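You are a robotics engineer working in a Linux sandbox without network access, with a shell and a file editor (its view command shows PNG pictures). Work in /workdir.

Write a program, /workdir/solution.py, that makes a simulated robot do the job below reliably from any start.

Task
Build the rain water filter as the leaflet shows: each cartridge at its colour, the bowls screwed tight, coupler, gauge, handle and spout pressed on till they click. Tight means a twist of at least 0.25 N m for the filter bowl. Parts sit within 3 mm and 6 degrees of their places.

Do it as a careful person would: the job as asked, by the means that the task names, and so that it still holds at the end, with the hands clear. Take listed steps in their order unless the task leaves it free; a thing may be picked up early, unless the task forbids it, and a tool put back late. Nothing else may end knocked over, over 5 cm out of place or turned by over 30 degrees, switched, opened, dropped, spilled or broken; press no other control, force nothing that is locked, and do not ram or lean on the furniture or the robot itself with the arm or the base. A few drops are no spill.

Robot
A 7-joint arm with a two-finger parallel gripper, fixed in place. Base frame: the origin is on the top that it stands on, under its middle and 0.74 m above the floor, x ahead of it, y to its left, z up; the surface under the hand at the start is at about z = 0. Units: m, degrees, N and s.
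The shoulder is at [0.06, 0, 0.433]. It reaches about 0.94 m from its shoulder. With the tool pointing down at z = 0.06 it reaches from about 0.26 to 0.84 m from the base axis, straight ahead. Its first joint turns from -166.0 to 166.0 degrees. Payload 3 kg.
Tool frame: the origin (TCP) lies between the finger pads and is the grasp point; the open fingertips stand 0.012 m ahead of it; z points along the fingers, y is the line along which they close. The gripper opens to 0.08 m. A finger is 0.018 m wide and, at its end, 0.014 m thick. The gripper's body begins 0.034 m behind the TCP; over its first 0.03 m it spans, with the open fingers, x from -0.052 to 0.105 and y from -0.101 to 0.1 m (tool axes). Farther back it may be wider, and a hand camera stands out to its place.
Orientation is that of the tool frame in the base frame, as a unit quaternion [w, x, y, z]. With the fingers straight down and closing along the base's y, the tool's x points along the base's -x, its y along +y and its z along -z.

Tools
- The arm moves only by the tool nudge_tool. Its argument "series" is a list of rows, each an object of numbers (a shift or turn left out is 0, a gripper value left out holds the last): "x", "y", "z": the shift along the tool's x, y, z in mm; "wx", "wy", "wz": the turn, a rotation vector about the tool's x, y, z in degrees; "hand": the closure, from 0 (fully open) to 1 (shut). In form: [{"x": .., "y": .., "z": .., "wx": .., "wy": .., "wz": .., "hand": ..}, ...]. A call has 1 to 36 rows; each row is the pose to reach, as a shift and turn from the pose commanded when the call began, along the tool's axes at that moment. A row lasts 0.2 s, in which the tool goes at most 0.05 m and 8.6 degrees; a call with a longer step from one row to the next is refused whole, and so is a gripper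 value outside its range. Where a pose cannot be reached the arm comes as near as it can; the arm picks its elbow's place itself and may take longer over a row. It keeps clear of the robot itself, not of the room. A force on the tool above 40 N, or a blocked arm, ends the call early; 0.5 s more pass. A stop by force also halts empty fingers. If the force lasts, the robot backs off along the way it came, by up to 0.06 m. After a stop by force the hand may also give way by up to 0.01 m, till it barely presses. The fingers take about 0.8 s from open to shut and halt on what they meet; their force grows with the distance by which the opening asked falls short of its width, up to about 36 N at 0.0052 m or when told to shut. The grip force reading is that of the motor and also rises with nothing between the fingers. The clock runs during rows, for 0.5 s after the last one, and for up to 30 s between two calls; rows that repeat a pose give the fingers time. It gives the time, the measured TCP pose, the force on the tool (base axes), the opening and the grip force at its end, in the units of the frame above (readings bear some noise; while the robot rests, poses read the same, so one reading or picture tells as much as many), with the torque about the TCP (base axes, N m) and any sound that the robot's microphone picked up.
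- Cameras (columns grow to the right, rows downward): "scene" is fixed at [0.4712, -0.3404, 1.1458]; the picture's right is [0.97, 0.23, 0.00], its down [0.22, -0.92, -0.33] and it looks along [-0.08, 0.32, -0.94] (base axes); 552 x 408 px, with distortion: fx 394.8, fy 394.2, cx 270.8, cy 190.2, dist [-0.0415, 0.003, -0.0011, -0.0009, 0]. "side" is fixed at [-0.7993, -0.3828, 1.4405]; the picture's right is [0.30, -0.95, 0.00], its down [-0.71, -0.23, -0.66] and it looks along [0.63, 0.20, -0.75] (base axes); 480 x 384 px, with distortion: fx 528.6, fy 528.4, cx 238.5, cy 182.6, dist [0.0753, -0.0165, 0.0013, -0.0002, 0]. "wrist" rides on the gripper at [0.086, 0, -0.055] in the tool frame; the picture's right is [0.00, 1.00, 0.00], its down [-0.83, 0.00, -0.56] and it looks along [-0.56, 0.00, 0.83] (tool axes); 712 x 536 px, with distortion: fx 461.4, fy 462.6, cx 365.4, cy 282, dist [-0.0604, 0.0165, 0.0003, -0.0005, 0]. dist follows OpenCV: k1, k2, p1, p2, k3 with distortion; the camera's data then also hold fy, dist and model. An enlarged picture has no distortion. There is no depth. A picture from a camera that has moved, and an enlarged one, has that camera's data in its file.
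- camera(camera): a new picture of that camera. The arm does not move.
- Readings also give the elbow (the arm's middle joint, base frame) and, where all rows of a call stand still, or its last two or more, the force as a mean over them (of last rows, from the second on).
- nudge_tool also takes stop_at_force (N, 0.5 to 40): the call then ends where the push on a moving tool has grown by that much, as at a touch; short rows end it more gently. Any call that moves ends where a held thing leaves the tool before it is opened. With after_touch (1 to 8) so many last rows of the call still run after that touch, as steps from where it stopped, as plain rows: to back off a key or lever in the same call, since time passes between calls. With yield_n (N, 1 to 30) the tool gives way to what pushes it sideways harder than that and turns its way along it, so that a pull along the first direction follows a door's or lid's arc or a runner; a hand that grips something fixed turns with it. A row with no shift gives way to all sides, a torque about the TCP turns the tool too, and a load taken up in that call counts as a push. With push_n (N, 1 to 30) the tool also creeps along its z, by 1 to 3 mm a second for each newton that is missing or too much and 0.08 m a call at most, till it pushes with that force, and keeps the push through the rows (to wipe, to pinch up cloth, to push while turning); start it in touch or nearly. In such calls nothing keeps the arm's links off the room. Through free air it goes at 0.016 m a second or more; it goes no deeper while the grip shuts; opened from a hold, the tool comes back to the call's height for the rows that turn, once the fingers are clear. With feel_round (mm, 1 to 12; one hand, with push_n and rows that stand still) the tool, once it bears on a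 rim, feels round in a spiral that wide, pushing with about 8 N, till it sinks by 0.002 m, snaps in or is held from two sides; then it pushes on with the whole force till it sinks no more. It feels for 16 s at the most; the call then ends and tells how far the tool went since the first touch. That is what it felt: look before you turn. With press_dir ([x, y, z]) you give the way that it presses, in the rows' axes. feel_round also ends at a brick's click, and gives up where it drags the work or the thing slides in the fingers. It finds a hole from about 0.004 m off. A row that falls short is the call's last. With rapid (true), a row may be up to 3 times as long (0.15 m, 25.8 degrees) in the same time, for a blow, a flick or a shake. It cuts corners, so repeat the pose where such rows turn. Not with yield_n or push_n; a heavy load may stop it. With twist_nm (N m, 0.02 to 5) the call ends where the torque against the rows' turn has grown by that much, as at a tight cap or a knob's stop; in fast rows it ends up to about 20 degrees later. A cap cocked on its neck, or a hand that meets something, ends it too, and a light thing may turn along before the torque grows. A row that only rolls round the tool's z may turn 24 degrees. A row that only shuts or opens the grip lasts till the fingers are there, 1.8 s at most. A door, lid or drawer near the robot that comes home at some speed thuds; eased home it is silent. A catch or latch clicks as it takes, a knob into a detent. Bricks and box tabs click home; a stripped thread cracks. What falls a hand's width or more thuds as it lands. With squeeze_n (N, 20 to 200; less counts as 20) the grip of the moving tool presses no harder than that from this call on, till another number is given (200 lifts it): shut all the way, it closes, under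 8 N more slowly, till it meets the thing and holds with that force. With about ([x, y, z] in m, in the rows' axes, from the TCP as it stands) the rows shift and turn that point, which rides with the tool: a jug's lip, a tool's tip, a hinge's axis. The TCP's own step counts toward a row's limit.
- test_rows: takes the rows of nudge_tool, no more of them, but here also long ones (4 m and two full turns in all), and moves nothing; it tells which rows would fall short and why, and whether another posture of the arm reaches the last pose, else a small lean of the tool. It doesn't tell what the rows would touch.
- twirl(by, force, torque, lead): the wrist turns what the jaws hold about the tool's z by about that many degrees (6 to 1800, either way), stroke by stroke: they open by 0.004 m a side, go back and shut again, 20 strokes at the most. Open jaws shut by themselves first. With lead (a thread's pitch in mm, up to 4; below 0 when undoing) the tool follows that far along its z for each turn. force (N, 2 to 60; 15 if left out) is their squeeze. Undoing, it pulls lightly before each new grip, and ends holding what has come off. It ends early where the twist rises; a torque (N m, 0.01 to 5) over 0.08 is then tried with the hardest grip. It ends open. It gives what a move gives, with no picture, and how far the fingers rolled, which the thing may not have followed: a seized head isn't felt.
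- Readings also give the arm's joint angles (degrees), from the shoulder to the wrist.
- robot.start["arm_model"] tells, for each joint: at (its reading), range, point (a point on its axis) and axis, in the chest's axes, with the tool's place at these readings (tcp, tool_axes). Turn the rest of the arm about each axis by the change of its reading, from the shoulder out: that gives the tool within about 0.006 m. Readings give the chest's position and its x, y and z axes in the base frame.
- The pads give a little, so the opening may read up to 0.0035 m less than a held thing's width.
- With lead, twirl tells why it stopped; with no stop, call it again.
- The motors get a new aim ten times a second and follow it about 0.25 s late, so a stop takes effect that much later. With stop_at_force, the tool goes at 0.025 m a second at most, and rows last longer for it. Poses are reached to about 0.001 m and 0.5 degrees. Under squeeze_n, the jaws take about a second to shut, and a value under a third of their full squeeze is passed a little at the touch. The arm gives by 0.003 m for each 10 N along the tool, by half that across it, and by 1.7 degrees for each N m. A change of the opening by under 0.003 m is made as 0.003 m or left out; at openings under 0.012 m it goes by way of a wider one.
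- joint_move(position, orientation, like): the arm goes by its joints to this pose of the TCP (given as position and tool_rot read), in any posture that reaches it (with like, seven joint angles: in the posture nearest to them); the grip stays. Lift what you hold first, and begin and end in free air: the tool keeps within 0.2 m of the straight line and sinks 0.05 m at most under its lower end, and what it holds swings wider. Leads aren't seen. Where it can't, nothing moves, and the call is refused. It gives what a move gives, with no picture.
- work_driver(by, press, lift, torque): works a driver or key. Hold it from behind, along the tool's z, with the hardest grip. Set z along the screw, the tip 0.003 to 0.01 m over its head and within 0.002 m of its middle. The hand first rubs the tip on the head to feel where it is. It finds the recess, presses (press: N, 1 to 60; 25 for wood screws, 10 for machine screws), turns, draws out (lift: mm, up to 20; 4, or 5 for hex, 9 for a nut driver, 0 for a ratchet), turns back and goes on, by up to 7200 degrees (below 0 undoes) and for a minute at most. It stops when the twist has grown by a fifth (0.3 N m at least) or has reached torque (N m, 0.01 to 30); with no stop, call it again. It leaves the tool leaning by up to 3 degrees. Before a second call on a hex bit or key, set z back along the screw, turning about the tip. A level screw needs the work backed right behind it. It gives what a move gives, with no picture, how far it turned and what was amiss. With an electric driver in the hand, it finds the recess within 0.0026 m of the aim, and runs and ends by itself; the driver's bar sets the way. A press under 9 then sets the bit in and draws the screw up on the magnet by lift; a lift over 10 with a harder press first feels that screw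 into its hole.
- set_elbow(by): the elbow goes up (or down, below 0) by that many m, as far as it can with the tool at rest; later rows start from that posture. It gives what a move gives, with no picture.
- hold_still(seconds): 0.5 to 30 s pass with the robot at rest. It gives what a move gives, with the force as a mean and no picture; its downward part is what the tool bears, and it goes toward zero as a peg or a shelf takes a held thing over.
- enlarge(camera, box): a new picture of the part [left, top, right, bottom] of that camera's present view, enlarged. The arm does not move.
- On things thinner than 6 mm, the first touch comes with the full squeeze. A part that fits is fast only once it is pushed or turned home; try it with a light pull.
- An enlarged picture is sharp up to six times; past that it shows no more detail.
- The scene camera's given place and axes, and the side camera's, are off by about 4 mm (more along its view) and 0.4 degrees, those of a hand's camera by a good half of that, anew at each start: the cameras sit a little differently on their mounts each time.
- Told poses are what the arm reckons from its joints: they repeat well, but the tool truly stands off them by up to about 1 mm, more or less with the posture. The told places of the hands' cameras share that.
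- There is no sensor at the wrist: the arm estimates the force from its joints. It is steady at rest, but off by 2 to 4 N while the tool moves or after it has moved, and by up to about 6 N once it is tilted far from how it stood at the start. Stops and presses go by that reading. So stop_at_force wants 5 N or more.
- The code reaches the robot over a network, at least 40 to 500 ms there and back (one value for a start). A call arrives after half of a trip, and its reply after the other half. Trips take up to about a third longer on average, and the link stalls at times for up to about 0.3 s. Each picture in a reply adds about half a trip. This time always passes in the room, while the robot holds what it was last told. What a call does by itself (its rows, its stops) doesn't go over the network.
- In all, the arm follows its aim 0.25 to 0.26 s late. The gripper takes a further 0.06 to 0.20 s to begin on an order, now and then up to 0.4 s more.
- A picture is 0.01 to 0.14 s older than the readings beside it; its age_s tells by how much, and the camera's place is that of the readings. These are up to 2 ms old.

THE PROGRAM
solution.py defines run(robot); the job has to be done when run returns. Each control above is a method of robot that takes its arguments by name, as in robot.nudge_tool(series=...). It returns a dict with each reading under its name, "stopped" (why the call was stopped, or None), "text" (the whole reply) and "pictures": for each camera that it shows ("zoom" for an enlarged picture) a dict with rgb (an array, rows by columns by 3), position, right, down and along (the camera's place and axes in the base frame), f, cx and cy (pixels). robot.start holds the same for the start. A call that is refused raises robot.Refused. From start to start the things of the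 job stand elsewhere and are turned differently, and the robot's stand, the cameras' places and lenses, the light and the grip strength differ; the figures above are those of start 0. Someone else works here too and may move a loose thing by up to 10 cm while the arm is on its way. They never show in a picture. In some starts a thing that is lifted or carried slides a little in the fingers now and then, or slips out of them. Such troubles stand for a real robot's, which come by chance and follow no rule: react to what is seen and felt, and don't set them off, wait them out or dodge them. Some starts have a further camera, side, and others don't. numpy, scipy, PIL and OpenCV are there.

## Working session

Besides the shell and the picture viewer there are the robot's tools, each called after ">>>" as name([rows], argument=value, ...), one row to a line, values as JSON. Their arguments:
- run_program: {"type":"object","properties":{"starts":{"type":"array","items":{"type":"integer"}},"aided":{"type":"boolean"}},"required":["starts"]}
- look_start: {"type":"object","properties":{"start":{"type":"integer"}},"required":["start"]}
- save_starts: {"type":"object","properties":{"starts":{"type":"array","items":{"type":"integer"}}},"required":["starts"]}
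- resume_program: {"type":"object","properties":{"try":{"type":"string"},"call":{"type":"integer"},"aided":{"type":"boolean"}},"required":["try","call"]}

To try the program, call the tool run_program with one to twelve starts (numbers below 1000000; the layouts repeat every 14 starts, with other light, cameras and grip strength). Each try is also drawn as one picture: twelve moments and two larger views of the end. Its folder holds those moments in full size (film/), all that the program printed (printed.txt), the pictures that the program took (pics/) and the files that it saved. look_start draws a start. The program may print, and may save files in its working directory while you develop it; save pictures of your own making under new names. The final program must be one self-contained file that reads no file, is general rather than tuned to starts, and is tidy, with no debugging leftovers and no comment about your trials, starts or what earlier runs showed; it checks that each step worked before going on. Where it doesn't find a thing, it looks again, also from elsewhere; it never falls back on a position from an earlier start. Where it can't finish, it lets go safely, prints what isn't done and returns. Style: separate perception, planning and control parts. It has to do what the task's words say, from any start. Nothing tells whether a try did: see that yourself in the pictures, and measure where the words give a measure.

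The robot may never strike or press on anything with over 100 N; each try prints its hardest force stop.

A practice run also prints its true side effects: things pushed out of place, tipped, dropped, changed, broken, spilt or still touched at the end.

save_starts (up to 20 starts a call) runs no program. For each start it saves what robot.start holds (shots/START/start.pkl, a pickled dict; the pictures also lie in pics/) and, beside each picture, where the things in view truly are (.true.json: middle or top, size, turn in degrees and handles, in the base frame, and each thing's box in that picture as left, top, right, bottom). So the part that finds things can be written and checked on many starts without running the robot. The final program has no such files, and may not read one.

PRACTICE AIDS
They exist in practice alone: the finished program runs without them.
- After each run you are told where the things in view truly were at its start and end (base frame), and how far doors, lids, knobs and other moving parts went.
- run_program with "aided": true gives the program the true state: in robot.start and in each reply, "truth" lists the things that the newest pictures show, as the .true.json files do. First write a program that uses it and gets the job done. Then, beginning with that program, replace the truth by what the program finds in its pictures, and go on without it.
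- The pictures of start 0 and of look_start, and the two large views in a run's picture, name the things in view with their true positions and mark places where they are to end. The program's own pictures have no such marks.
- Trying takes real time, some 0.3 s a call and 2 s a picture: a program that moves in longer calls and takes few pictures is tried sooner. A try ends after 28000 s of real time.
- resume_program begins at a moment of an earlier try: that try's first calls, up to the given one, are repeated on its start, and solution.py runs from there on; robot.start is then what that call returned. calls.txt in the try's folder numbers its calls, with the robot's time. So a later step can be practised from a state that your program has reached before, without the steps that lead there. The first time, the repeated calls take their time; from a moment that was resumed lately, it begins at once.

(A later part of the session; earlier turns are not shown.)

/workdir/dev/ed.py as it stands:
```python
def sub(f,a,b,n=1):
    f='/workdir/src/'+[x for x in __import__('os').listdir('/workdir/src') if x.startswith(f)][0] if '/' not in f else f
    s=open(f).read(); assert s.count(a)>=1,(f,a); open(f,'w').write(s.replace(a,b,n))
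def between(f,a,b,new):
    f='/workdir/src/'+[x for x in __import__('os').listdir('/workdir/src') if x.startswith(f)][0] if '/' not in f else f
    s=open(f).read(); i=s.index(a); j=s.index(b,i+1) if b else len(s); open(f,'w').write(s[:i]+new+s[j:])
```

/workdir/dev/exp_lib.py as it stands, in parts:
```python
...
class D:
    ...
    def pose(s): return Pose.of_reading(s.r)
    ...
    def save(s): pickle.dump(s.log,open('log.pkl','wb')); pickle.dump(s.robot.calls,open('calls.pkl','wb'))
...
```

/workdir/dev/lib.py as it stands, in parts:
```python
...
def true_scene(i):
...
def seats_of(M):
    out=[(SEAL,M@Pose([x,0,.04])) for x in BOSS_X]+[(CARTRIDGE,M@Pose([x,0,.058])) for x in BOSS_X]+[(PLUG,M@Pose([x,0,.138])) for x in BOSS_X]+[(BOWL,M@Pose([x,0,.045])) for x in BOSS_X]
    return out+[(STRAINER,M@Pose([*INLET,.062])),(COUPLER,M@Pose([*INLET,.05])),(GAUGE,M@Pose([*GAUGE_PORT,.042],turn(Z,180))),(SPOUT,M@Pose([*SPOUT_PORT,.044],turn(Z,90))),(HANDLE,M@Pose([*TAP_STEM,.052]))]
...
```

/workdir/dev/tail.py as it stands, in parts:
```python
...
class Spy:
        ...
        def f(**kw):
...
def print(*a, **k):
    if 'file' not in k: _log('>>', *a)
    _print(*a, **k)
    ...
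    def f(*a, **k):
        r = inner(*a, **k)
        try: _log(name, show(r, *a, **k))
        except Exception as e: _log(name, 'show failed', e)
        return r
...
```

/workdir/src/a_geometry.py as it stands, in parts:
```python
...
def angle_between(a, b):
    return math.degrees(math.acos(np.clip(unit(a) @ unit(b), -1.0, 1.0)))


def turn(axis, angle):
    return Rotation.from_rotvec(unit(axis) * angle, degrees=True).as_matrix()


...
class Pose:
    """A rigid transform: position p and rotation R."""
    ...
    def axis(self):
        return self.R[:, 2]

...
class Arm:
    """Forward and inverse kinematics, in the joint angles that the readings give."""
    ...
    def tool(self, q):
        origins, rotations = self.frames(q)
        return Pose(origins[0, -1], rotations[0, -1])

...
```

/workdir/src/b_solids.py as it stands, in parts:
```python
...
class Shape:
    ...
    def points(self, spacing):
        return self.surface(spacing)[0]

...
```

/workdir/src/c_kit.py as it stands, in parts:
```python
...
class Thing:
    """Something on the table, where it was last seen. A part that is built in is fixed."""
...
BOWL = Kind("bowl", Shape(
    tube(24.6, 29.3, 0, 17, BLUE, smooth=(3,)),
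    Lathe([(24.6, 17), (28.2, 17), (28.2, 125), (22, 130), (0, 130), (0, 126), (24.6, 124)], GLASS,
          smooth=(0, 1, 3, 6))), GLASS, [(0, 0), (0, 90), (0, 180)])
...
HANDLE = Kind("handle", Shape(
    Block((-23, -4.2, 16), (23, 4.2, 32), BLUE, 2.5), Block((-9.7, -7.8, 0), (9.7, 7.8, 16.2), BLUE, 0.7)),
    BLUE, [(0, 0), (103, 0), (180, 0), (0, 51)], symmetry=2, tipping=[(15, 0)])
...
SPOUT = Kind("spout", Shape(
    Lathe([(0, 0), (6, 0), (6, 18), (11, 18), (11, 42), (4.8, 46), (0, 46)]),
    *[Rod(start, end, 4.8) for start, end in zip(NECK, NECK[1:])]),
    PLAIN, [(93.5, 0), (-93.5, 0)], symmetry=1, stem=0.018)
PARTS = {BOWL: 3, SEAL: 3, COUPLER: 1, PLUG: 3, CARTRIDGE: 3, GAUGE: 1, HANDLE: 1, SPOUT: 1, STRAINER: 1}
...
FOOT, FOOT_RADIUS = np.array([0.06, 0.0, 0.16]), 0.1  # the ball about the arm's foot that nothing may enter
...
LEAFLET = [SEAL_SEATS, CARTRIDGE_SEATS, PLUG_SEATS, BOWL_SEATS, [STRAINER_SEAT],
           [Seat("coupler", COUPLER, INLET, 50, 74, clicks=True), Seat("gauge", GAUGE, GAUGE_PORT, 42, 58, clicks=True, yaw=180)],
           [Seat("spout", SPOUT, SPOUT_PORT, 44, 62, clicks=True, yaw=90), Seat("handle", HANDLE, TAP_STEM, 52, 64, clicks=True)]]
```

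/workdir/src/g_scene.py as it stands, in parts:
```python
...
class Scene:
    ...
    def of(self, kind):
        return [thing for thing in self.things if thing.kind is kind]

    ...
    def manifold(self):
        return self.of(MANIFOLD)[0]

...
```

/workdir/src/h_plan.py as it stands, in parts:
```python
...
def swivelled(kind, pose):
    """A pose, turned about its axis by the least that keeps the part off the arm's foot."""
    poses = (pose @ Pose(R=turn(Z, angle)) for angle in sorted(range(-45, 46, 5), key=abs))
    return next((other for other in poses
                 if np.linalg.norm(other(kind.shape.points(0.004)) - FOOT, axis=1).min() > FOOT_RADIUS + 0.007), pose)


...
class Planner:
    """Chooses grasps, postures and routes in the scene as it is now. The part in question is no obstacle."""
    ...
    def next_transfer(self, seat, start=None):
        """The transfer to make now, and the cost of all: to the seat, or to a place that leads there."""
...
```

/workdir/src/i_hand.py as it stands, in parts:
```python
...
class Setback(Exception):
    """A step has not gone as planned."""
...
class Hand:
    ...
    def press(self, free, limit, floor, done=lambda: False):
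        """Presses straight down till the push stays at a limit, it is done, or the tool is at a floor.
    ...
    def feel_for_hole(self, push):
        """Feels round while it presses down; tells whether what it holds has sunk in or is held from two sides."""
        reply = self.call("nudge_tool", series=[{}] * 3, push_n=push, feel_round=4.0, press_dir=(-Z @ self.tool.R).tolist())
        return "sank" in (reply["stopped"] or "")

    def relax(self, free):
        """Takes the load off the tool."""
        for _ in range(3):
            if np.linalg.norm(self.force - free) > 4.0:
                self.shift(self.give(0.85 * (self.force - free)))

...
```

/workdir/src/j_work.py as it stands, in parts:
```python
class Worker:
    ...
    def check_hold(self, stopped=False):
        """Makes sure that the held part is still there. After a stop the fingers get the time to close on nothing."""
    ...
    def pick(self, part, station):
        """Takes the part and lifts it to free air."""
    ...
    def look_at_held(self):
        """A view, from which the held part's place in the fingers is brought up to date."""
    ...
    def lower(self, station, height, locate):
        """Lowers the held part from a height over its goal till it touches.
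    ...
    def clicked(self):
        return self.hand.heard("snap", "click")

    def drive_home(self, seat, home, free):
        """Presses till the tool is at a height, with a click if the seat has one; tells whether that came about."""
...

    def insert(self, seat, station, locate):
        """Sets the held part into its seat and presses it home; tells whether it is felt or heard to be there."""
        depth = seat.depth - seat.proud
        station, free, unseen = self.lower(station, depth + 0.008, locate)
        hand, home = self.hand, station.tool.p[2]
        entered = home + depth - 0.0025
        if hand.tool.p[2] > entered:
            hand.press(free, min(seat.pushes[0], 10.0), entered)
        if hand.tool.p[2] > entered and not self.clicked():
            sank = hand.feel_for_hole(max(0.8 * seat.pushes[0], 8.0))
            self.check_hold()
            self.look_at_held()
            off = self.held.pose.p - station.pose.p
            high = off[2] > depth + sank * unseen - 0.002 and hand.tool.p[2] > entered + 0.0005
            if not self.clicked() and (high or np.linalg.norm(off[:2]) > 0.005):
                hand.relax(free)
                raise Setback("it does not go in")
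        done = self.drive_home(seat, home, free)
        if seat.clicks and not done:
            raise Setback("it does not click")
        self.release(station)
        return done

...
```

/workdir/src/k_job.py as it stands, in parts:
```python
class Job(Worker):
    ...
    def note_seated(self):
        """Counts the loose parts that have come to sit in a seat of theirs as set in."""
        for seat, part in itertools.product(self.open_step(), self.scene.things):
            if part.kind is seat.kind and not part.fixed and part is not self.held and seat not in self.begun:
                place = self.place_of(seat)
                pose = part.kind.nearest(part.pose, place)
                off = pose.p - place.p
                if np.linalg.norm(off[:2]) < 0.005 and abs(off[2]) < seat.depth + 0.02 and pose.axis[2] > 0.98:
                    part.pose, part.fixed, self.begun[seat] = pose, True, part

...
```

```bash
cd /workdir && cat > /tmp/e1.py <<'EOF'
exec(open('dev/ed.py').read())
between('j','    def insert(self, seat, station, locate):','        done = self.drive_home(seat, home, free)\n        if seat.clicks','''    def misses(self, seat, station, entered):
        """Feels for the seat with the held part; tells whether that has stayed outside. A clear bowl is judged by feel."""
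        sank = self.hand.feel_for_hole(max(0.8 * seat.pushes[0], 8.0))
        self.check_hold()
        high = self.hand.tool.p[2] > entered + 0.0005
        if self.clicked() or seat.kind is BOWL:
            return high and not (sank or self.clicked())
        self.look_at_held()
        off = self.held.pose.p - station.pose.p
        return (high and off[2] > seat.depth - seat.proud - 0.002) or np.linalg.norm(off[:2]) > 0.005

    def insert(self, seat, station, locate):
        """Sets the held part into its seat and presses it home; tells whether it is felt or heard to be there."""
        depth = seat.depth - seat.proud
        station, free, _ = self.lower(station, depth + 0.008, locate)
        hand, home = self.hand, station.tool.p[2]
        entered = home + depth - 0.0025
        if hand.tool.p[2] > entered:
            hand.press(free, min(seat.pushes[0], 10.0), entered)
        if hand.tool.p[2] > entered and not self.clicked() and self.misses(seat, station, entered):
            hand.relax(free)
            raise Setback("it does not go in")
''')
sub('k','''                if np.linalg.norm(off[:2]) < 0.005 and abs(off[2]) < seat.depth + 0.02 and pose.axis[2] > 0.98:
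''','''                centred = np.linalg.norm(off[:2]) < (0.01 if part.kind is BOWL else 0.005)
                if centred and abs(off[2]) < seat.depth + 0.02 and pose.axis[2] > 0.98:
''')
EOF
python /tmp/e1.py; sed -n '/def misses/,/def press_again/p' src/j_work.py | tail -22; grep -n "def swivelled" -A16 src/*.py; grep -n "SPOUT = " -A12 src/c_kit.py; grep -n "FOOT" src/*.py | head; grep -n "SPOUT_PORT" src/*.py | head -3; ls runs | tr '\n' ' '
```

```text
        self.look_at_held()
        off = self.held.pose.p - station.pose.p
        return (high and off[2] > seat.depth - seat.proud - 0.002) or np.linalg.norm(off[:2]) > 0.005

    def insert(self, seat, station, locate):
        """Sets the held part into its seat and presses it home; tells whether it is felt or heard to be there."""
        depth = seat.depth - seat.proud
        station, free, _ = self.lower(station, depth + 0.008, locate)
        hand, home = self.hand, station.tool.p[2]
        entered = home + depth - 0.0025
        if hand.tool.p[2] > entered:
            hand.press(free, min(seat.pushes[0], 10.0), entered)
        if hand.tool.p[2] > entered and not self.clicked() and self.misses(seat, station, entered):
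            hand.relax(free)
            raise Setback("it does not go in")
        done = self.drive_home(seat, home, free)
        if seat.clicks and not done:
            raise Setback("it does not click")
        self.release(station)
        return done

    def press_again(self, seat, part, station, locate):
src/h_plan.py:154:def swivelled(kind, pose):
src/h_plan.py-155-    """A pose, turned about its axis by the least that keeps the part off the arm's foot."""
src/h_plan.py-156-    poses = (pose @ Pose(R=turn(Z, angle)) for angle in sorted(range(-45, 46, 5), key=abs))
src/h_plan.py-157-    return next((other for other in poses
src/h_plan.py-158-                 if np.linalg.norm(other(kind.shape.points(0.004)) - FOOT, axis=1).min() > FOOT_RADIUS + 0.007), pose)
src/h_plan.py-159-
src/h_plan.py-160-
src/h_plan.py-161-class Station:
src/h_plan.py-162-    """A tool pose among the things, with ways down to it from a posture in free air.
src/h_plan.py-163-
src/h_plan.py-164-    The empty hand comes by way of the pose aside, a hand that holds the part by way of the pose above.
src/h_plan.py-165-    The work is what the tool does there: further poses that it goes through.
src/h_plan.py-166-    """
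src/h_plan.py-167-
src/h_plan.py-168-    def __init__(self, grasp, pose, back=0.0, rise=0.0, work=()):
src/h_plan.py-169-        self.grasp, self.pose, self.back, self.rise, self.work = grasp, pose, back, rise, list(work)
src/h_plan.py-170-        self.tool = pose @ grasp.pose
127:SPOUT = Kind("spout", Shape(
128-    Lathe([(0, 0), (6, 0), (6, 18), (11, 18), (11, 42), (4.8, 46), (0, 46)]),
129-    *[Rod(start, end, 4.8) for start, end in zip(NECK, NECK[1:])]),
130-    PLAIN, [(93.5, 0), (-93.5, 0)], symmetry=1, stem=0.018)
131-
132-PARTS = {BOWL: 3, SEAL: 3, COUPLER: 1, PLUG: 3, CARTRIDGE: 3, GAUGE: 1, HANDLE: 1, SPOUT: 1, STRAINER: 1}
133-# Where the fingers may pinch a part: the ends of the line between the pads, the width there,
134-# the turns about z of the closing direction (0 is along y), and a cost.
135-GRIPS = {
136-    CARTRIDGE: [((0, 0, 60), (0, 0, 90), 37.6, [0], 0.0), ((0, 0, 25), (0, 0, 60), 37.6, [0], 0.4)],
137-    PLUG: [((0, 0, 15), (0, 0, 28), 14, [0], 0.0), ((0, 0, 10), (0, 0, 13), 35, [0], 1.5)],
138-    STRAINER: [((0, 0, 13), (0, 0, 26), 12.3, [0], 0.0), ((0, 0, 10), (0, 0, 12), 19.6, [0], 2.5)],
139-    BOWL: [((0, 0, 97), (0, 0, 125), 58.6, [0], 0.0), ((0, 0, 50), (0, 0, 85), 58.6, [0], 0.0),
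src/c_kit.py:167:FOOT, FOOT_RADIUS = np.array([0.06, 0.0, 0.16]), 0.1  # the ball about the arm's foot that nothing may enter
src/h_plan.py:158:                 if np.linalg.norm(other(kind.shape.points(0.004)) - FOOT, axis=1).min() > FOOT_RADIUS + 0.007), pose)
src/h_plan.py:255:        room = np.minimum(room, (np.linalg.norm(points - FOOT, axis=-1) - radii).min(1) - FOOT_RADIUS)
src/c_kit.py:79:TAP_STEM, SPOUT_PORT = (-0.168, -0.030), (-0.182, 0.026)
src/c_kit.py:91:SPOUT_SOCKET = tube(6.5, 12, 40, 62, BLUE, at_mm(SPOUT_PORT), (0,))
src/c_kit.py:211:           [Seat("spout", SPOUT, SPOUT_PORT, 44, 62, clicks=True, yaw=90), Seat("handle", HANDLE, TAP_STEM, 52, 64, clicks=True)]]
002_start6 003_start4 004_start4 005_start4 006_start4 007_start4 008_start4 009_start4 010_start4 011_start4 012_start4 013_start4 014_start4 015_start4 016_start4 017_start14 017_start15 017_start16 017_start17 018_start14 019_start15 020_start14 020_start16 020_start17 020_start18 020_start19 020_start20 020_start21 020_start22 020_start23 020_start24 020_start25 020_start26 021_start16 022_start16 023_start10 024_start10 025_start5 026_start5 027_start5 028_start5 029_start5 030_start27 030_start28 030_start30 031_start30 032_start30 033_start28 034_start28 035_start31 036_start42 036_start43 036_start44 036_start45 036_start46 036_start48 036_start49 036_start50 036_start51 036_start52 036_start53 036_start54 037_start42 037_start44 037_start45 037_start48 037_start53 037_start54 038_start59 038_start60 038_start63 038_start65 038_start68 038_start69 039_start70 039_start71 039_start72 039_start76 039_start78 039_start80 040_start73 040_start74 040_start75 040_start77 040_start79 040_start81 
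```

```bash
cd /workdir && grep -n "NECK" src/c_kit.py | head -3; cat > /tmp/sw.py <<'EOF'
exec(open('/workdir/dev/lib.py').read())
for i in [2,3,7,9,1,0]:
    S=true_scene(i); place=S.manifold.pose@LEAFLET[-1][0].pose
    print(i,np.round(S.manifold.pose.p*1000),np.round(place.p*1000),[ (a,round(1000*(np.linalg.norm((place@Pose(R=turn(Z,a)))(SPOUT.shape.points(0.002))-FOOT,axis=1).min()-FOOT_RADIUS),1)) for a in (-10,-5,0,5,10,15,20,25,30)])
EOF
python /tmp/sw.py; ls runs/035_start31 runs/032_start30 runs/031_start30 | head -40; cat start0/pics/000_scene.json | head -30; ls shots/2 shots/2/pics
```

```text
125:NECK = [(0, 0, 44), (0, 0, 125), (0.8, 0, 132), (4, 0, 139.5), (11, 0, 147), (20, 0, 151.3), (30, 0, 152.3),
129:    *[Rod(start, end, 4.8) for start, end in zip(NECK, NECK[1:])]),
2 [214. 120.   0.] [188. -62.  44.] [(-10, np.float64(-19.4)), (-5, np.float64(-16.6)), (0, np.float64(-13.4)), (5, np.float64(-9.7)), (10, np.float64(-5.5)), (15, np.float64(-1.0)), (20, np.float64(3.7)), (25, np.float64(8.7)), (30, np.float64(13.9))]
3 [215. 121.   0.] [187. -60.  44.] [(-10, np.float64(-20.5)), (-5, np.float64(-17.9)), (0, np.float64(-14.8)), (5, np.float64(-11.1)), (10, np.float64(-7.0)), (15, np.float64(-2.5)), (20, np.float64(2.2)), (25, np.float64(7.1)), (30, np.float64(12.3))]
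7 [217. 120.   0.] [190. -62.  44.] [(-10, np.float64(-17.1)), (-5, np.float64(-14.5)), (0, np.float64(-11.4)), (5, np.float64(-7.7)), (10, np.float64(-3.6)), (15, np.float64(0.9)), (20, np.float64(5.6)), (25, np.float64(10.5)), (30, np.float64(15.6))]
9 [216. 119.   0.] [189. -63.  44.] [(-10, np.float64(-17.4)), (-5, np.float64(-14.7)), (0, np.float64(-11.5)), (5, np.float64(-7.8)), (10, np.float64(-3.6)), (15, np.float64(0.9)), (20, np.float64(5.6)), (25, np.float64(10.6)), (30, np.float64(15.8))]
1 [208. 322.   0.] [183. 140.  44.] [(-10, np.float64(58.0)), (-5, np.float64(53.0)), (0, np.float64(48.2)), (5, np.float64(43.6)), (10, np.float64(39.2)), (15, np.float64(35.1)), (20, np.float64(31.6)), (25, np.float64(28.5)), (30, np.float64(25.8))]
0 [380.  74.   0.] [233. -36.  44.] [(-10, np.float64(34.3)), (-5, np.float64(29.9)), (0, np.float64(25.8)), (5, np.float64(22.2)), (10, np.float64(19.0)), (15, np.float64(16.3)), (20, np.float64(14.2)), (25, np.float64(12.9)), (30, np.float64(12.0))]
runs/031_start30:
calls.pkl
calls.txt
film
film.png
log.txt
looks.pkl
pics
printed.txt
solution.py

runs/032_start30:
calls.pkl
calls.txt
film
film.png
log.txt
looks.pkl
pics
printed.txt
solution.py

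runs/035_start31:
calls.pkl
calls.txt
film
film.png
log.txt
looks.pkl
pics
printed.txt
solution.py
state_0000.pkl
state_0084.pkl
state_0111.pkl
state_0137.pkl
{"position": [0.4712, -0.3404, 1.1458], "right": [0.973, 0.2308, 0.0], "down": [0.2181, -0.9195, -0.3271], "along": [-0.0755, 0.3182, -0.945], "f": 394.8, "cx": 270.8, "cy": 190.2, "fy": 394.2, "dist": [-0.0415, 0.003, -0.0011, -0.0009, 0], "model": "radial", "age_s": 0.069}shots/2:
pics
start.pkl

shots/2/pics:
000_scene.json
000_scene.png
000_scene.true.json
000_side.json
000_side.png
000_side.true.json
000_wrist.json
000_wrist.png
000_wrist.true.json
```

```bash
cd /workdir && ls runs/035_start31/film runs/040_start77/film; python -c "
from PIL import Image
for r in ['035_start31','040_start77']:
    print(Image.open(f'runs/{r}/film.png').size)
"; python - <<'EOF'
import json
d=json.load(open('/workdir/shots/2/pics/000_scene.true.json'))
print(type(d), d.keys() if isinstance(d,dict) else len(d))
for t in (d if isinstance(d,list) else d.get('things',d)):
    print(str(t)[:330])
EOF
```

```text
runs/035_start31/film:
00_0s.png
01_11s.png
02_40s.png
03_55s.png
04_69s.png
05_120s.png
06_138s.png
07_166s.png
08_187s.png
09_231s.png
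10_271s.png
11_294s.png

runs/040_start77/film:
00_0s.png
01_62s.png
02_146s.png
03_208s.png
04_334s.png
05_516s.png
06_789s.png
07_1045s.png
08_1290s.png
09_1508s.png
10_1860s.png
11_2228s.png
(1280, 1000)
(1280, 1000)
<class 'dict'> dict_keys(['time_s', 'things'])
{'name': 'bowl seal', 'centre': [0.364, 0.267, 0.018], 'size': [0.06, 0.06, 0.004], 'yaw': -100.0, 'tilt': 0, 'foot_top_z': [0.016, 0.021], 'box': [325, 163, 344, 183]}
{'name': 'mesh cartridge', 'centre': [0.254, 0.526, 0.045], 'size': [0.038, 0.038, 0.09], 'yaw': -7.0, 'tilt': 0, 'foot_top_z': [0.0, 0.09], 'box': [337, 85, 352, 98]}
{'name': 'cartridge plug', 'centre': [0.141, -0.165, 0.014], 'size': [0.035, 0.035, 0.028], 'yaw': -84.0, 'tilt': 0, 'foot_top_z': [0.0, 0.028], 'box': [189, 249, 201, 261]}
{'name': 'bowl seal', 'centre': [0.348, 0.173, 0.018], 'size': [0.06, 0.06, 0.004], 'yaw': -100.0, 'tilt': 0, 'foot_top_z': [0.016, 0.021], 'box': [305, 186, 325, 205]}
{'name': 'sediment cartridge', 'centre': [0.321, 0.373, 0.045], 'size': [0.038, 0.038, 0.09], 'yaw': 5.0, 'tilt': 0, 'foot_top_z': [0.0, 0.09], 'box': [332, 124, 349, 146]}
{'name': 'cartridge plug', 'centre': [0.408, -0.076, 0.014], 'size': [0.035, 0.035, 0.028], 'yaw': 98.0, 'tilt': 0, 'foot_top_z': [0.0, 0.028], 'box': [282, 271, 295, 284]}
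{'name': 'bowl seal', 'centre': [0.332, 0.08, 0.018], 'size': [0.06, 0.06, 0.004], 'yaw': -100.0, 'tilt': 0, 'foot_top_z': [0.016, 0.021], 'box': [284, 209, 304, 229]}
{'name': 'carbon cartridge', 'centre': [0.026, 0.282, 0.045], 'size': [0.038, 0.038, 0.09], 'yaw': -175.0, 'tilt': 0, 'foot_top_z': [0.0, 0.09], 'box': [237, 100, 250, 123]}
{'name': 'cartridge plug', 'centre': [0.059, -0.336, 0.029], 'size': [0.035, 0.035, 0.028], 'yaw': -97.0, 'tilt': 0, 'foot_top_z': [0.015, 0.043], 'box': [130, 284, 143, 297]}
{'name': 'inlet strainer', 'centre': [0.4, -0.227, 0.014], 'size': [0.02, 0.02, 0.028], 'yaw': 30.0, 'tilt': 0, 'foot_top_z': [0.0, 0.028], 'box': [255, 318, 262, 325]}
{'name': 'filter bowl', 'centre': [-0.033, 0.404, 0.029], 'size': [0.058, 0.058, 0.13], 'yaw': -8.0, 'tilt': 90, 'foot_top_z': [0.0, 0.058], 'box': [228, 56, 269, 94]}
{'name': 'filter bowl', 'centre': [0.089, 0.565, 0.029], 'size': [0.058, 0.058, 0.13], 'yaw': 86.0, 'tilt': 90, 'foot_top_z': [0.0, 0.058], 'box': [288, 36, 324, 77]}
{'name': 'filter bowl', 'centre': [0.346, 0.571, 0.029], 'size': [0.058, 0.058, 0.13], 'yaw': 78.0, 'tilt': 90, 'foot_top_z': [0.0, 0.058], 'box': [356, 73, 396, 113]}
{'name': 'hose coupler', 'centre': [0.197, -0.228, 0.062], 'size': [0.032, 0.032, 0.073], 'yaw': -97.0, 'tilt': 0, 'foot_top_z': [0.025, 0.098], 'box': [190, 278, 204, 290]}
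{'name': 'pressure gauge', 'centre': [0.128, -0.282, 0.028], 'size': [0.04, 0.04, 0.038], 'yaw': -97.0, 'tilt': 0, 'foot_top_z': [0.009, 0.047], 'box': [158, 280, 174, 294]}
{'name': 'tap handle', 'centre': [0.12, -0.343, 0.041], 'size': [0.046, 0.016, 0.032], 'yaw': -97.0, 'tilt': 0, 'foot_top_z': [0.025, 0.057], 'box': [143, 298, 157, 313]}
```

View /workdir/runs/040_start77/film.png

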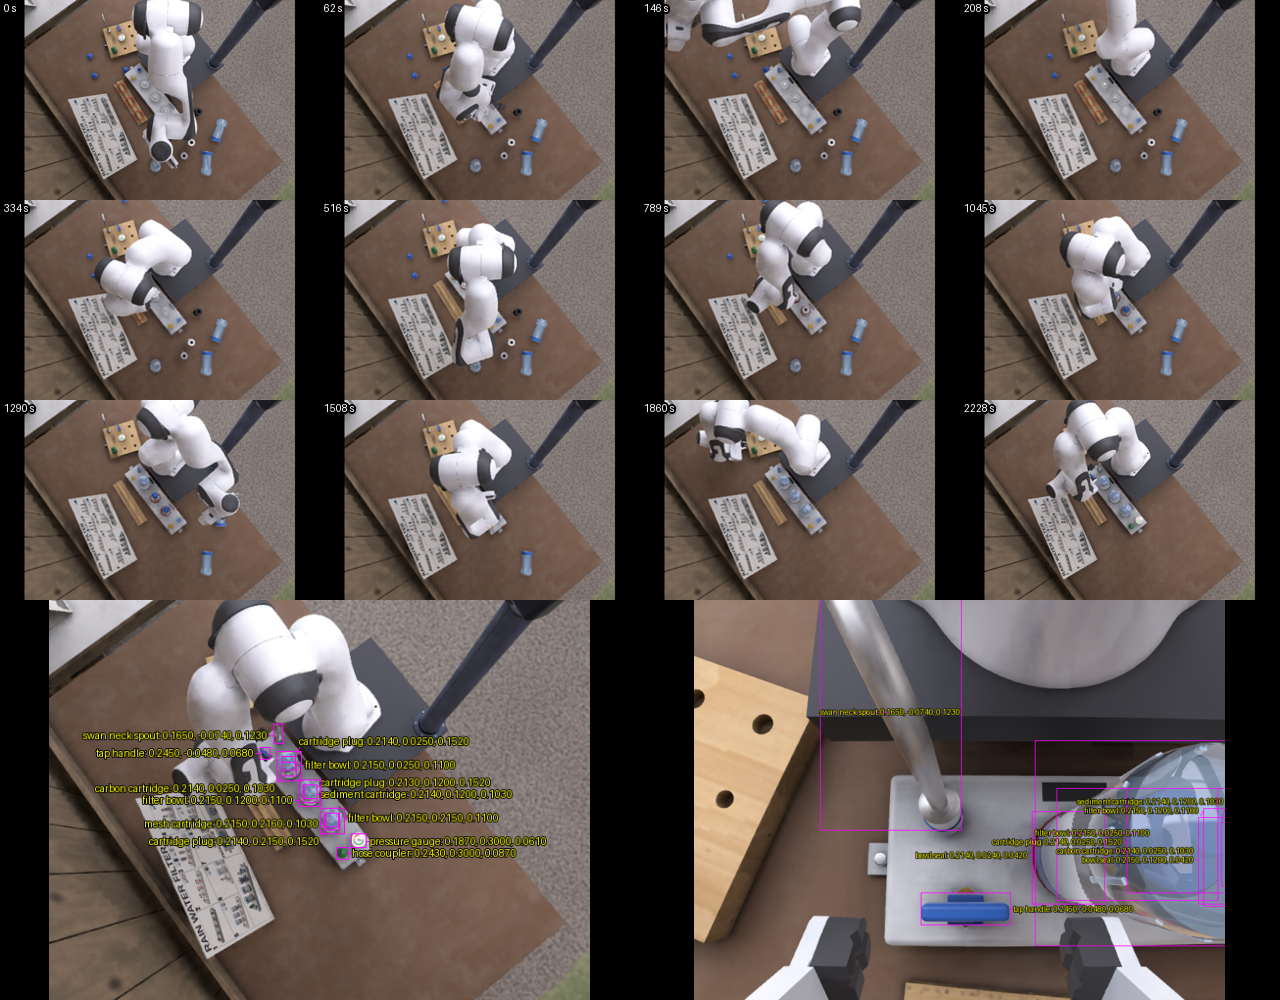

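```bash
cd /workdir && cat > dev/t8.py <<'EOF'
exec(open('/workdir/dev/lib.py').read())
arm=Arm(pickle.load(open('/workdir/shots/0/start.pkl','rb')))
tl=lambda st:angle_between(st.tool.axis,-Z)
for i in map(int,sys.argv[1:]):
    s=''
    for order in ((HANDLE,SPOUT),(SPOUT,HANDLE)):
        S=true_scene(i); seats=seats_of(S.manifold.pose)
        S.things=[t for t in S.things if t.kind not in PARTS or t.kind in (HANDLE,SPOUT)]
        S.things+=[Thing(k,p,True) for k,p in seats if k not in (HANDLE,SPOUT)]
        for k in order:
            seat=dict(seats)[k]; goal=swivelled(k,seat) if k is SPOUT else seat; part=S.of(k)[0]; s+=' '+k.name
            for step in range(3):
                tr,c=Planner(arm,S,part).next_transfer(goal)
                if tr is None: s+=':FAIL'; break
                s+=':%.1f(%.0f>%.0f w%.0f)'%(tr.cost,tl(tr.pick),tl(tr.place),1000*tr.pick.grasp.width); part.pose=tr.place.pose
                if np.linalg.norm(part.pose.p-goal.p)<1e-6: break
            part.pose=goal; part.fixed=True
        s+='  ||'
    print(i,s,flush=True)
EOF
(python dev/t8.py 0 1 2 3 4 5 6 & python dev/t8.py 7 8 9 10 11 12; wait); sed -n '/^GRIPS/,/^}/p' src/c_kit.py; grep -n "HANDLE = " -A6 src/c_kit.py; grep -n "HOLDER" -B1 -A6 src/c_kit.py | head -50
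```

```text
7  handle:4.4(45>45 w46) spout:3.5(45>45 w10)  || spout:3.5(45>45 w10) handle:3.6(45>45 w46)  ||
0  handle:FAIL spout:4.2(60>60 w10)  || spout:4.2(60>60 w10) handle:3.6(45>45 w46)  ||
8  handle:6.1(45>45 w46) spout:4.2(60>60 w10)  || spout:4.2(60>60 w10) handle:3.7(45>45 w46)  ||
1  handle:3.3(0>0 w46):2.9(15>15 w8) spout:6.2(60>60 w10)  || spout:6.2(60>60 w10) handle:3.6(45>45 w46)  ||
2  handle:3.9(45>45 w46) spout:3.8(45>45 w10)  || spout:3.8(45>45 w10) handle:3.4(45>45 w46)  ||
9  handle:4.9(45>45 w46) spout:3.6(45>45 w10)  || spout:3.6(45>45 w10) handle:3.9(45>45 w46)  ||
3  handle:4.4(45>45 w46) spout:4.0(45>45 w10)  || spout:4.0(45>45 w10) handle:3.6(45>45 w46)  ||
10  handle:FAIL spout:2.8(30>30 w10)  || spout:2.8(30>30 w10) handle:3.2(45>45 w46)  ||
4  handle:6.5(30>30 w46) spout:3.8(60>60 w10)  || spout:3.8(60>60 w10) handle:3.5(45>45 w46)  ||
11  handle:5.8(30>30 w46) spout:3.5(30>30 w10)  || spout:3.5(30>30 w10) handle:3.6(45>45 w46)  ||
5  handle:5.5(45>45 w46) spout:4.0(60>60 w10)  || spout:4.0(60>60 w10) handle:3.6(45>45 w46)  ||
12  handle:3.7(15>15 w46):3.1(15>15 w8) spout:3.9(60>60 w10)  || spout:3.9(60>60 w10) handle:3.6(45>45 w46)  ||
6  handle:2.8(15>15 w46):3.2(15>15 w8) spout:3.9(60>60 w10)  || spout:3.9(60>60 w10) handle:3.6(45>45 w46)  ||
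GRIPS = {
    CARTRIDGE: [((0, 0, 60), (0, 0, 90), 37.6, [0], 0.0), ((0, 0, 25), (0, 0, 60), 37.6, [0], 0.4)],
    PLUG: [((0, 0, 15), (0, 0, 28), 14, [0], 0.0), ((0, 0, 10), (0, 0, 13), 35, [0], 1.5)],
    STRAINER: [((0, 0, 13), (0, 0, 26), 12.3, [0], 0.0), ((0, 0, 10), (0, 0, 12), 19.6, [0], 2.5)],
    BOWL: [((0, 0, 97), (0, 0, 125), 58.6, [0], 0.0), ((0, 0, 50), (0, 0, 85), 58.6, [0], 0.0),
           ((0, 0, 2), (0, 0, 20), 58.6, [0], 0.5)],
    COUPLER: [((0, 0, 28), (0, 0, 47), 29.4, [0], 0.0), ((0, 0, 2), (0, 0, 19), 31.8, [0], 1.5),
              ((0, 0, 56), (0, 0, 72), 14.9, [0], 2.0)],
    GAUGE: [((0, 0, 24), (0, 0, 38), 40, range(0, 360, 15), 0.0), ((0, 0, 1), (0, 0, 16), 10, range(0, 360, 30), 1.5)],
    HANDLE: [((x, 0, 18), (x, 0, 32), 8.4, [0], abs(x) / 10) for x in (0, -7, 7, -14, 14)]
    + [((0, 0, 18), (0, 0, 32), 46, [90], 0.5), ((0, 0, 1), (0, 0, 15), 19.4, [90], 1.5)],
    SPOUT: [((0, 0, 120), (4, 0, 139.5), 9.6, [0, 180], 0.3), ((0, 0, 60), (0, 0, 110), 9.6, range(0, 360, 30), 0.2),
            ((0, 0, 22), (0, 0, 42), 22, range(0, 360, 30), 0.0)]}

# The furniture of the job: the table, the block of fittings, the seals' rack and the leaflet's board.
TABLE_TOP = np.array([(-1, -1, 0), (1, -1, 0), (1, 1, 0), (-1, 1, 0)]) * (0.725, 0.435, 0)
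HOLDER_TOP, HOLDER_PITCH = 0.025, 0.062
HOLDER = Kind("block of fittings", Shape(Block((-93, -93, 0), (93, 93, 25), WOOD)), WOOD, symmetry=4)
RACK_TOP = 0.016
RACK = Kind("rack", Shape(Block((-140, -29, 0), (140, 29, 7), WOOD), Block((-141, -8, 7), (141, 8, 16), WOOD)),
            WOOD, symmetry=2)
BOARD = Kind("leaflet", Shape(
    Leaning(Block((-210, -2, 0), (210, 0, 300)), Pose((0, 0.097, 0.001), turn(X, 30))),
    unseen=[Block((-210, -97, 0), (210, 95, 2)), Leaning(Block((-128, -12, 0), (128, 0, 262)), Pose((0, -0.075, 0), turn(X, -5)))]),
    PLAIN, symmetry=1)

# The robot's stand in the base frame, its hand in the tool's frame, and balls round its links.
STAND = Kind("stand", Shape(
    Block((-190, -134, 0), (146, 215, 100)), cylinder(45, 100, 120, at=(-160, 165, 0)),
    Block((-95, -95, 100), (60, 95, 200)), cylinder(62, 100, 500, at=(60, 0, 0)),
    Lathe([(0, 100), (85, 100), (75, 130), (62, 240), (0, 240)], at=(60, 0, 0))), PLAIN, symmetry=1)
POLE = np.array([-0.16, 0.165])
FOOT, FOOT_RADIUS = np.array([0.06, 0.0, 0.16]), 0.1  # the ball about the arm's foot that nothing may enter
JAW_RANGE, FINGER_TIP = 0.08, 0.012
HAND = Shape(Block((-21, -102, -112), (21, 102, -34)), Block((-52, -17, -85), (-21, 17, -48)),
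             Block((77, -15, -82), (110, 15, -50)), Rod((25, 0, -95), (85, 0, -72), 12),
             cylinder(44, -170, -108), Block((-28, -88, -150), (28, 0, -112)))
CAMERA = Pose((0.0856, 0.0, -0.0536), np.column_stack([Y, unit([-0.827, 0, -0.562]), unit([-0.562, 0, 0.827])]))
ARM_BALLS = [  # link, middle, radius
    (2, (0, 0, -80), 60), (2, (80, 40, 0), 65), (3, (0, 0, 40), 65), (3, (-80, 80, 0), 62),
    (4, (0, 0, -220), 60), (4, (0, 50, -170), 50), (4, (0, 80, -120), 36), (4, (0, 85, -70), 36),
    (4, (0, 70, 0), 58), (5, (0, 0, 0), 56), (5, (85, 30, 0), 54), (5, (85, -10, 0), 52)]
WRIST_BALLS = slice(5, None)
SELF_MARGIN = 0.012  # the arm keeps at least this far from itself


@functools.cache
def fingers(gap_mm):
    """The two fingers at an opening, in the tool's frame."""
    return Shape(*[Block((-width, side * (gap_mm / 2 + inner), back), (width, side * (gap_mm / 2 + outer), front))
                   for side in (-1, 1) for width, inner, outer, back, front
                   in ((9, 0, 15, -6, 12), (11, 8, 19, -14, -6), (12, 10, 25, -34, -14))])


class Seat:
    """Where a part goes, in the manifold's frame.

    Heights are in mm: that of its foot when it is home, when it meets the seat's mouth, and when it is let go.
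    The pushes (N) are tried in turn to set it.
    """

    def __init__(self, name, kind, place, home, mouth, let_go=None, pushes=(30.0, 36.0), clicks=False, yaw=0.0):
        self.name, self.kind, self.pushes, self.clicks = name, kind, pushes, clicks
        self.pose = Pose((*place, home / 1000), turn(Z, yaw))
        self.depth, self.proud = (mouth - home) / 1000, ((let_go or home) - home) / 1000


def on_bosses(kind, *heights, **more):
    return [Seat(f"{kind.name} {number}", kind, (x, 0), *heights, **more) for number, x in enumerate(BOSS_X, 1)]


SEAL_SEATS, CARTRIDGE_SEATS = on_bosses(SEAL, 40, 58, 58), on_bosses(CARTRIDGE, 58, 76, pushes=(12.0, 30.0))
PLUG_SEATS, BOWL_SEATS = on_bosses(PLUG, 138, 148), on_bosses(BOWL, 45, 58, 52, pushes=(8.0,))
STRAINER_SEAT = Seat("strainer", STRAINER, INLET, 62, 72)
LEAFLET = [SEAL_SEATS, CARTRIDGE_SEATS, PLUG_SEATS, BOWL_SEATS, [STRAINER_SEAT],
           [Seat("coupler", COUPLER, INLET, 50, 74, clicks=True), Seat("gauge", GAUGE, GAUGE_PORT, 42, 58, clicks=True, yaw=180)],
           [Seat("spout", SPOUT, SPOUT_PORT, 44, 62, clicks=True, yaw=90), Seat("handle", HANDLE, TAP_STEM, 52, 64, clicks=True)]]
122:HANDLE = Kind("handle", Shape(
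123-    Block((-23, -4.2, 16), (23, 4.2, 32), BLUE, 2.5), Block((-9.7, -7.8, 0), (9.7, 7.8, 16.2), BLUE, 0.7)),
124-    BLUE, [(0, 0), (103, 0), (180, 0), (0, 51)], symmetry=2, tipping=[(15, 0)])
125-NECK = [(0, 0, 44), (0, 0, 125), (0.8, 0, 132), (4, 0, 139.5), (11, 0, 147), (20, 0, 151.3), (30, 0, 152.3),
126-        (40, 0, 151.3), (49, 0, 147), (56, 0, 139.5), (59.2, 0, 132), (60, 0, 125), (60, 0, 117)]
127-SPOUT = Kind("spout", Shape(
128-    Lathe([(0, 0), (6, 0), (6, 18), (11, 18), (11, 42), (4.8, 46), (0, 46)]),
150-TABLE_TOP = np.array([(-1, -1, 0), (1, -1, 0), (1, 1, 0), (-1, 1, 0)]) * (0.725, 0.435, 0)
151:HOLDER_TOP, HOLDER_PITCH = 0.025, 0.062
152:HOLDER = Kind("block of fittings", Shape(Block((-93, -93, 0), (93, 93, 25), WOOD)), WOOD, symmetry=4)
153-RACK_TOP = 0.016
154-RACK = Kind("rack", Shape(Block((-140, -29, 0), (140, 29, 7), WOOD), Block((-141, -8, 7), (141, 8, 16), WOOD)),
155-            WOOD, symmetry=2)
156-BOARD = Kind("leaflet", Shape(
157-    Leaning(Block((-210, -2, 0), (210, 0, 300)), Pose((0, 0.097, 0.001), turn(X, 30))),
158-    unseen=[Block((-210, -97, 0), (210, 95, 2)), Leaning(Block((-128, -12, 0), (128, 0, 262)), Pose((0, -0.075, 0), turn(X, -5)))]),
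```

```bash
cd /workdir && ls runs/002_start6 runs/002_start6/pics | head -40; ls runs/003_start4/pics | head -30; ls /workdir /workdir/dev; ls /tmp/*leaf* 2>/dev/null
```

```text
runs/002_start6:
calls.txt
film
film.png
pics
printed.txt
solution.py

runs/002_start6/pics:
000_scene.json
000_scene.png
000_side.json
000_side.png
000_wrist.json
000_wrist.png
001_zoom.json
001_zoom.png
002_zoom.json
002_zoom.png
003_zoom.json
003_zoom.png
004_zoom.json
004_zoom.png
005_zoom.json
005_zoom.png
000_scene.json
000_scene.png
000_side.json
000_side.png
000_wrist.json
000_wrist.png
004_wrist.json
004_wrist.png
006_wrist.json
006_wrist.png
009_wrist.json
009_wrist.png
/workdir:
dev
pics
runs
shots
solution.py
src
start0

/workdir/dev:
build.py
bundle.py
calls.py
ed.py
exp_head.py
exp_lib.py
explore_lib.py
fk_test.py
heldset.py
kin0.py
lib.py
lm.py
mk.sh
mont.py
ortho.py
scene0.pkl
scene1.pkl
scene10.pkl
scene11.pkl
scene12.pkl
scene2.pkl
scene3.pkl
scene4.pkl
scene5.pkl
scene6.pkl
scene7.pkl
scene8.pkl
scene9.pkl
spy.py
stops.py
t1.py
t2.py
t3.py
t4.py
t5.py
t6.py
t7.py
t8.py
tail.py
```

```bash
cd /workdir && python - <<'EOF'
from PIL import Image
ims=[Image.open(f'runs/002_start6/pics/00{i}_zoom.png').convert('RGB') for i in range(1,6)]
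print([im.size for im in ims])
W=Image.new('RGB',(1420,1070))
for k,im in enumerate(ims[:4]): W.paste(im.resize((710,535)),(710*(k%2),535*(k//2)))
W.save('/tmp/m.png')
EOF
```

```text
[(552, 411), (552, 411), (552, 411), (552, 411), (552, 411)]
```

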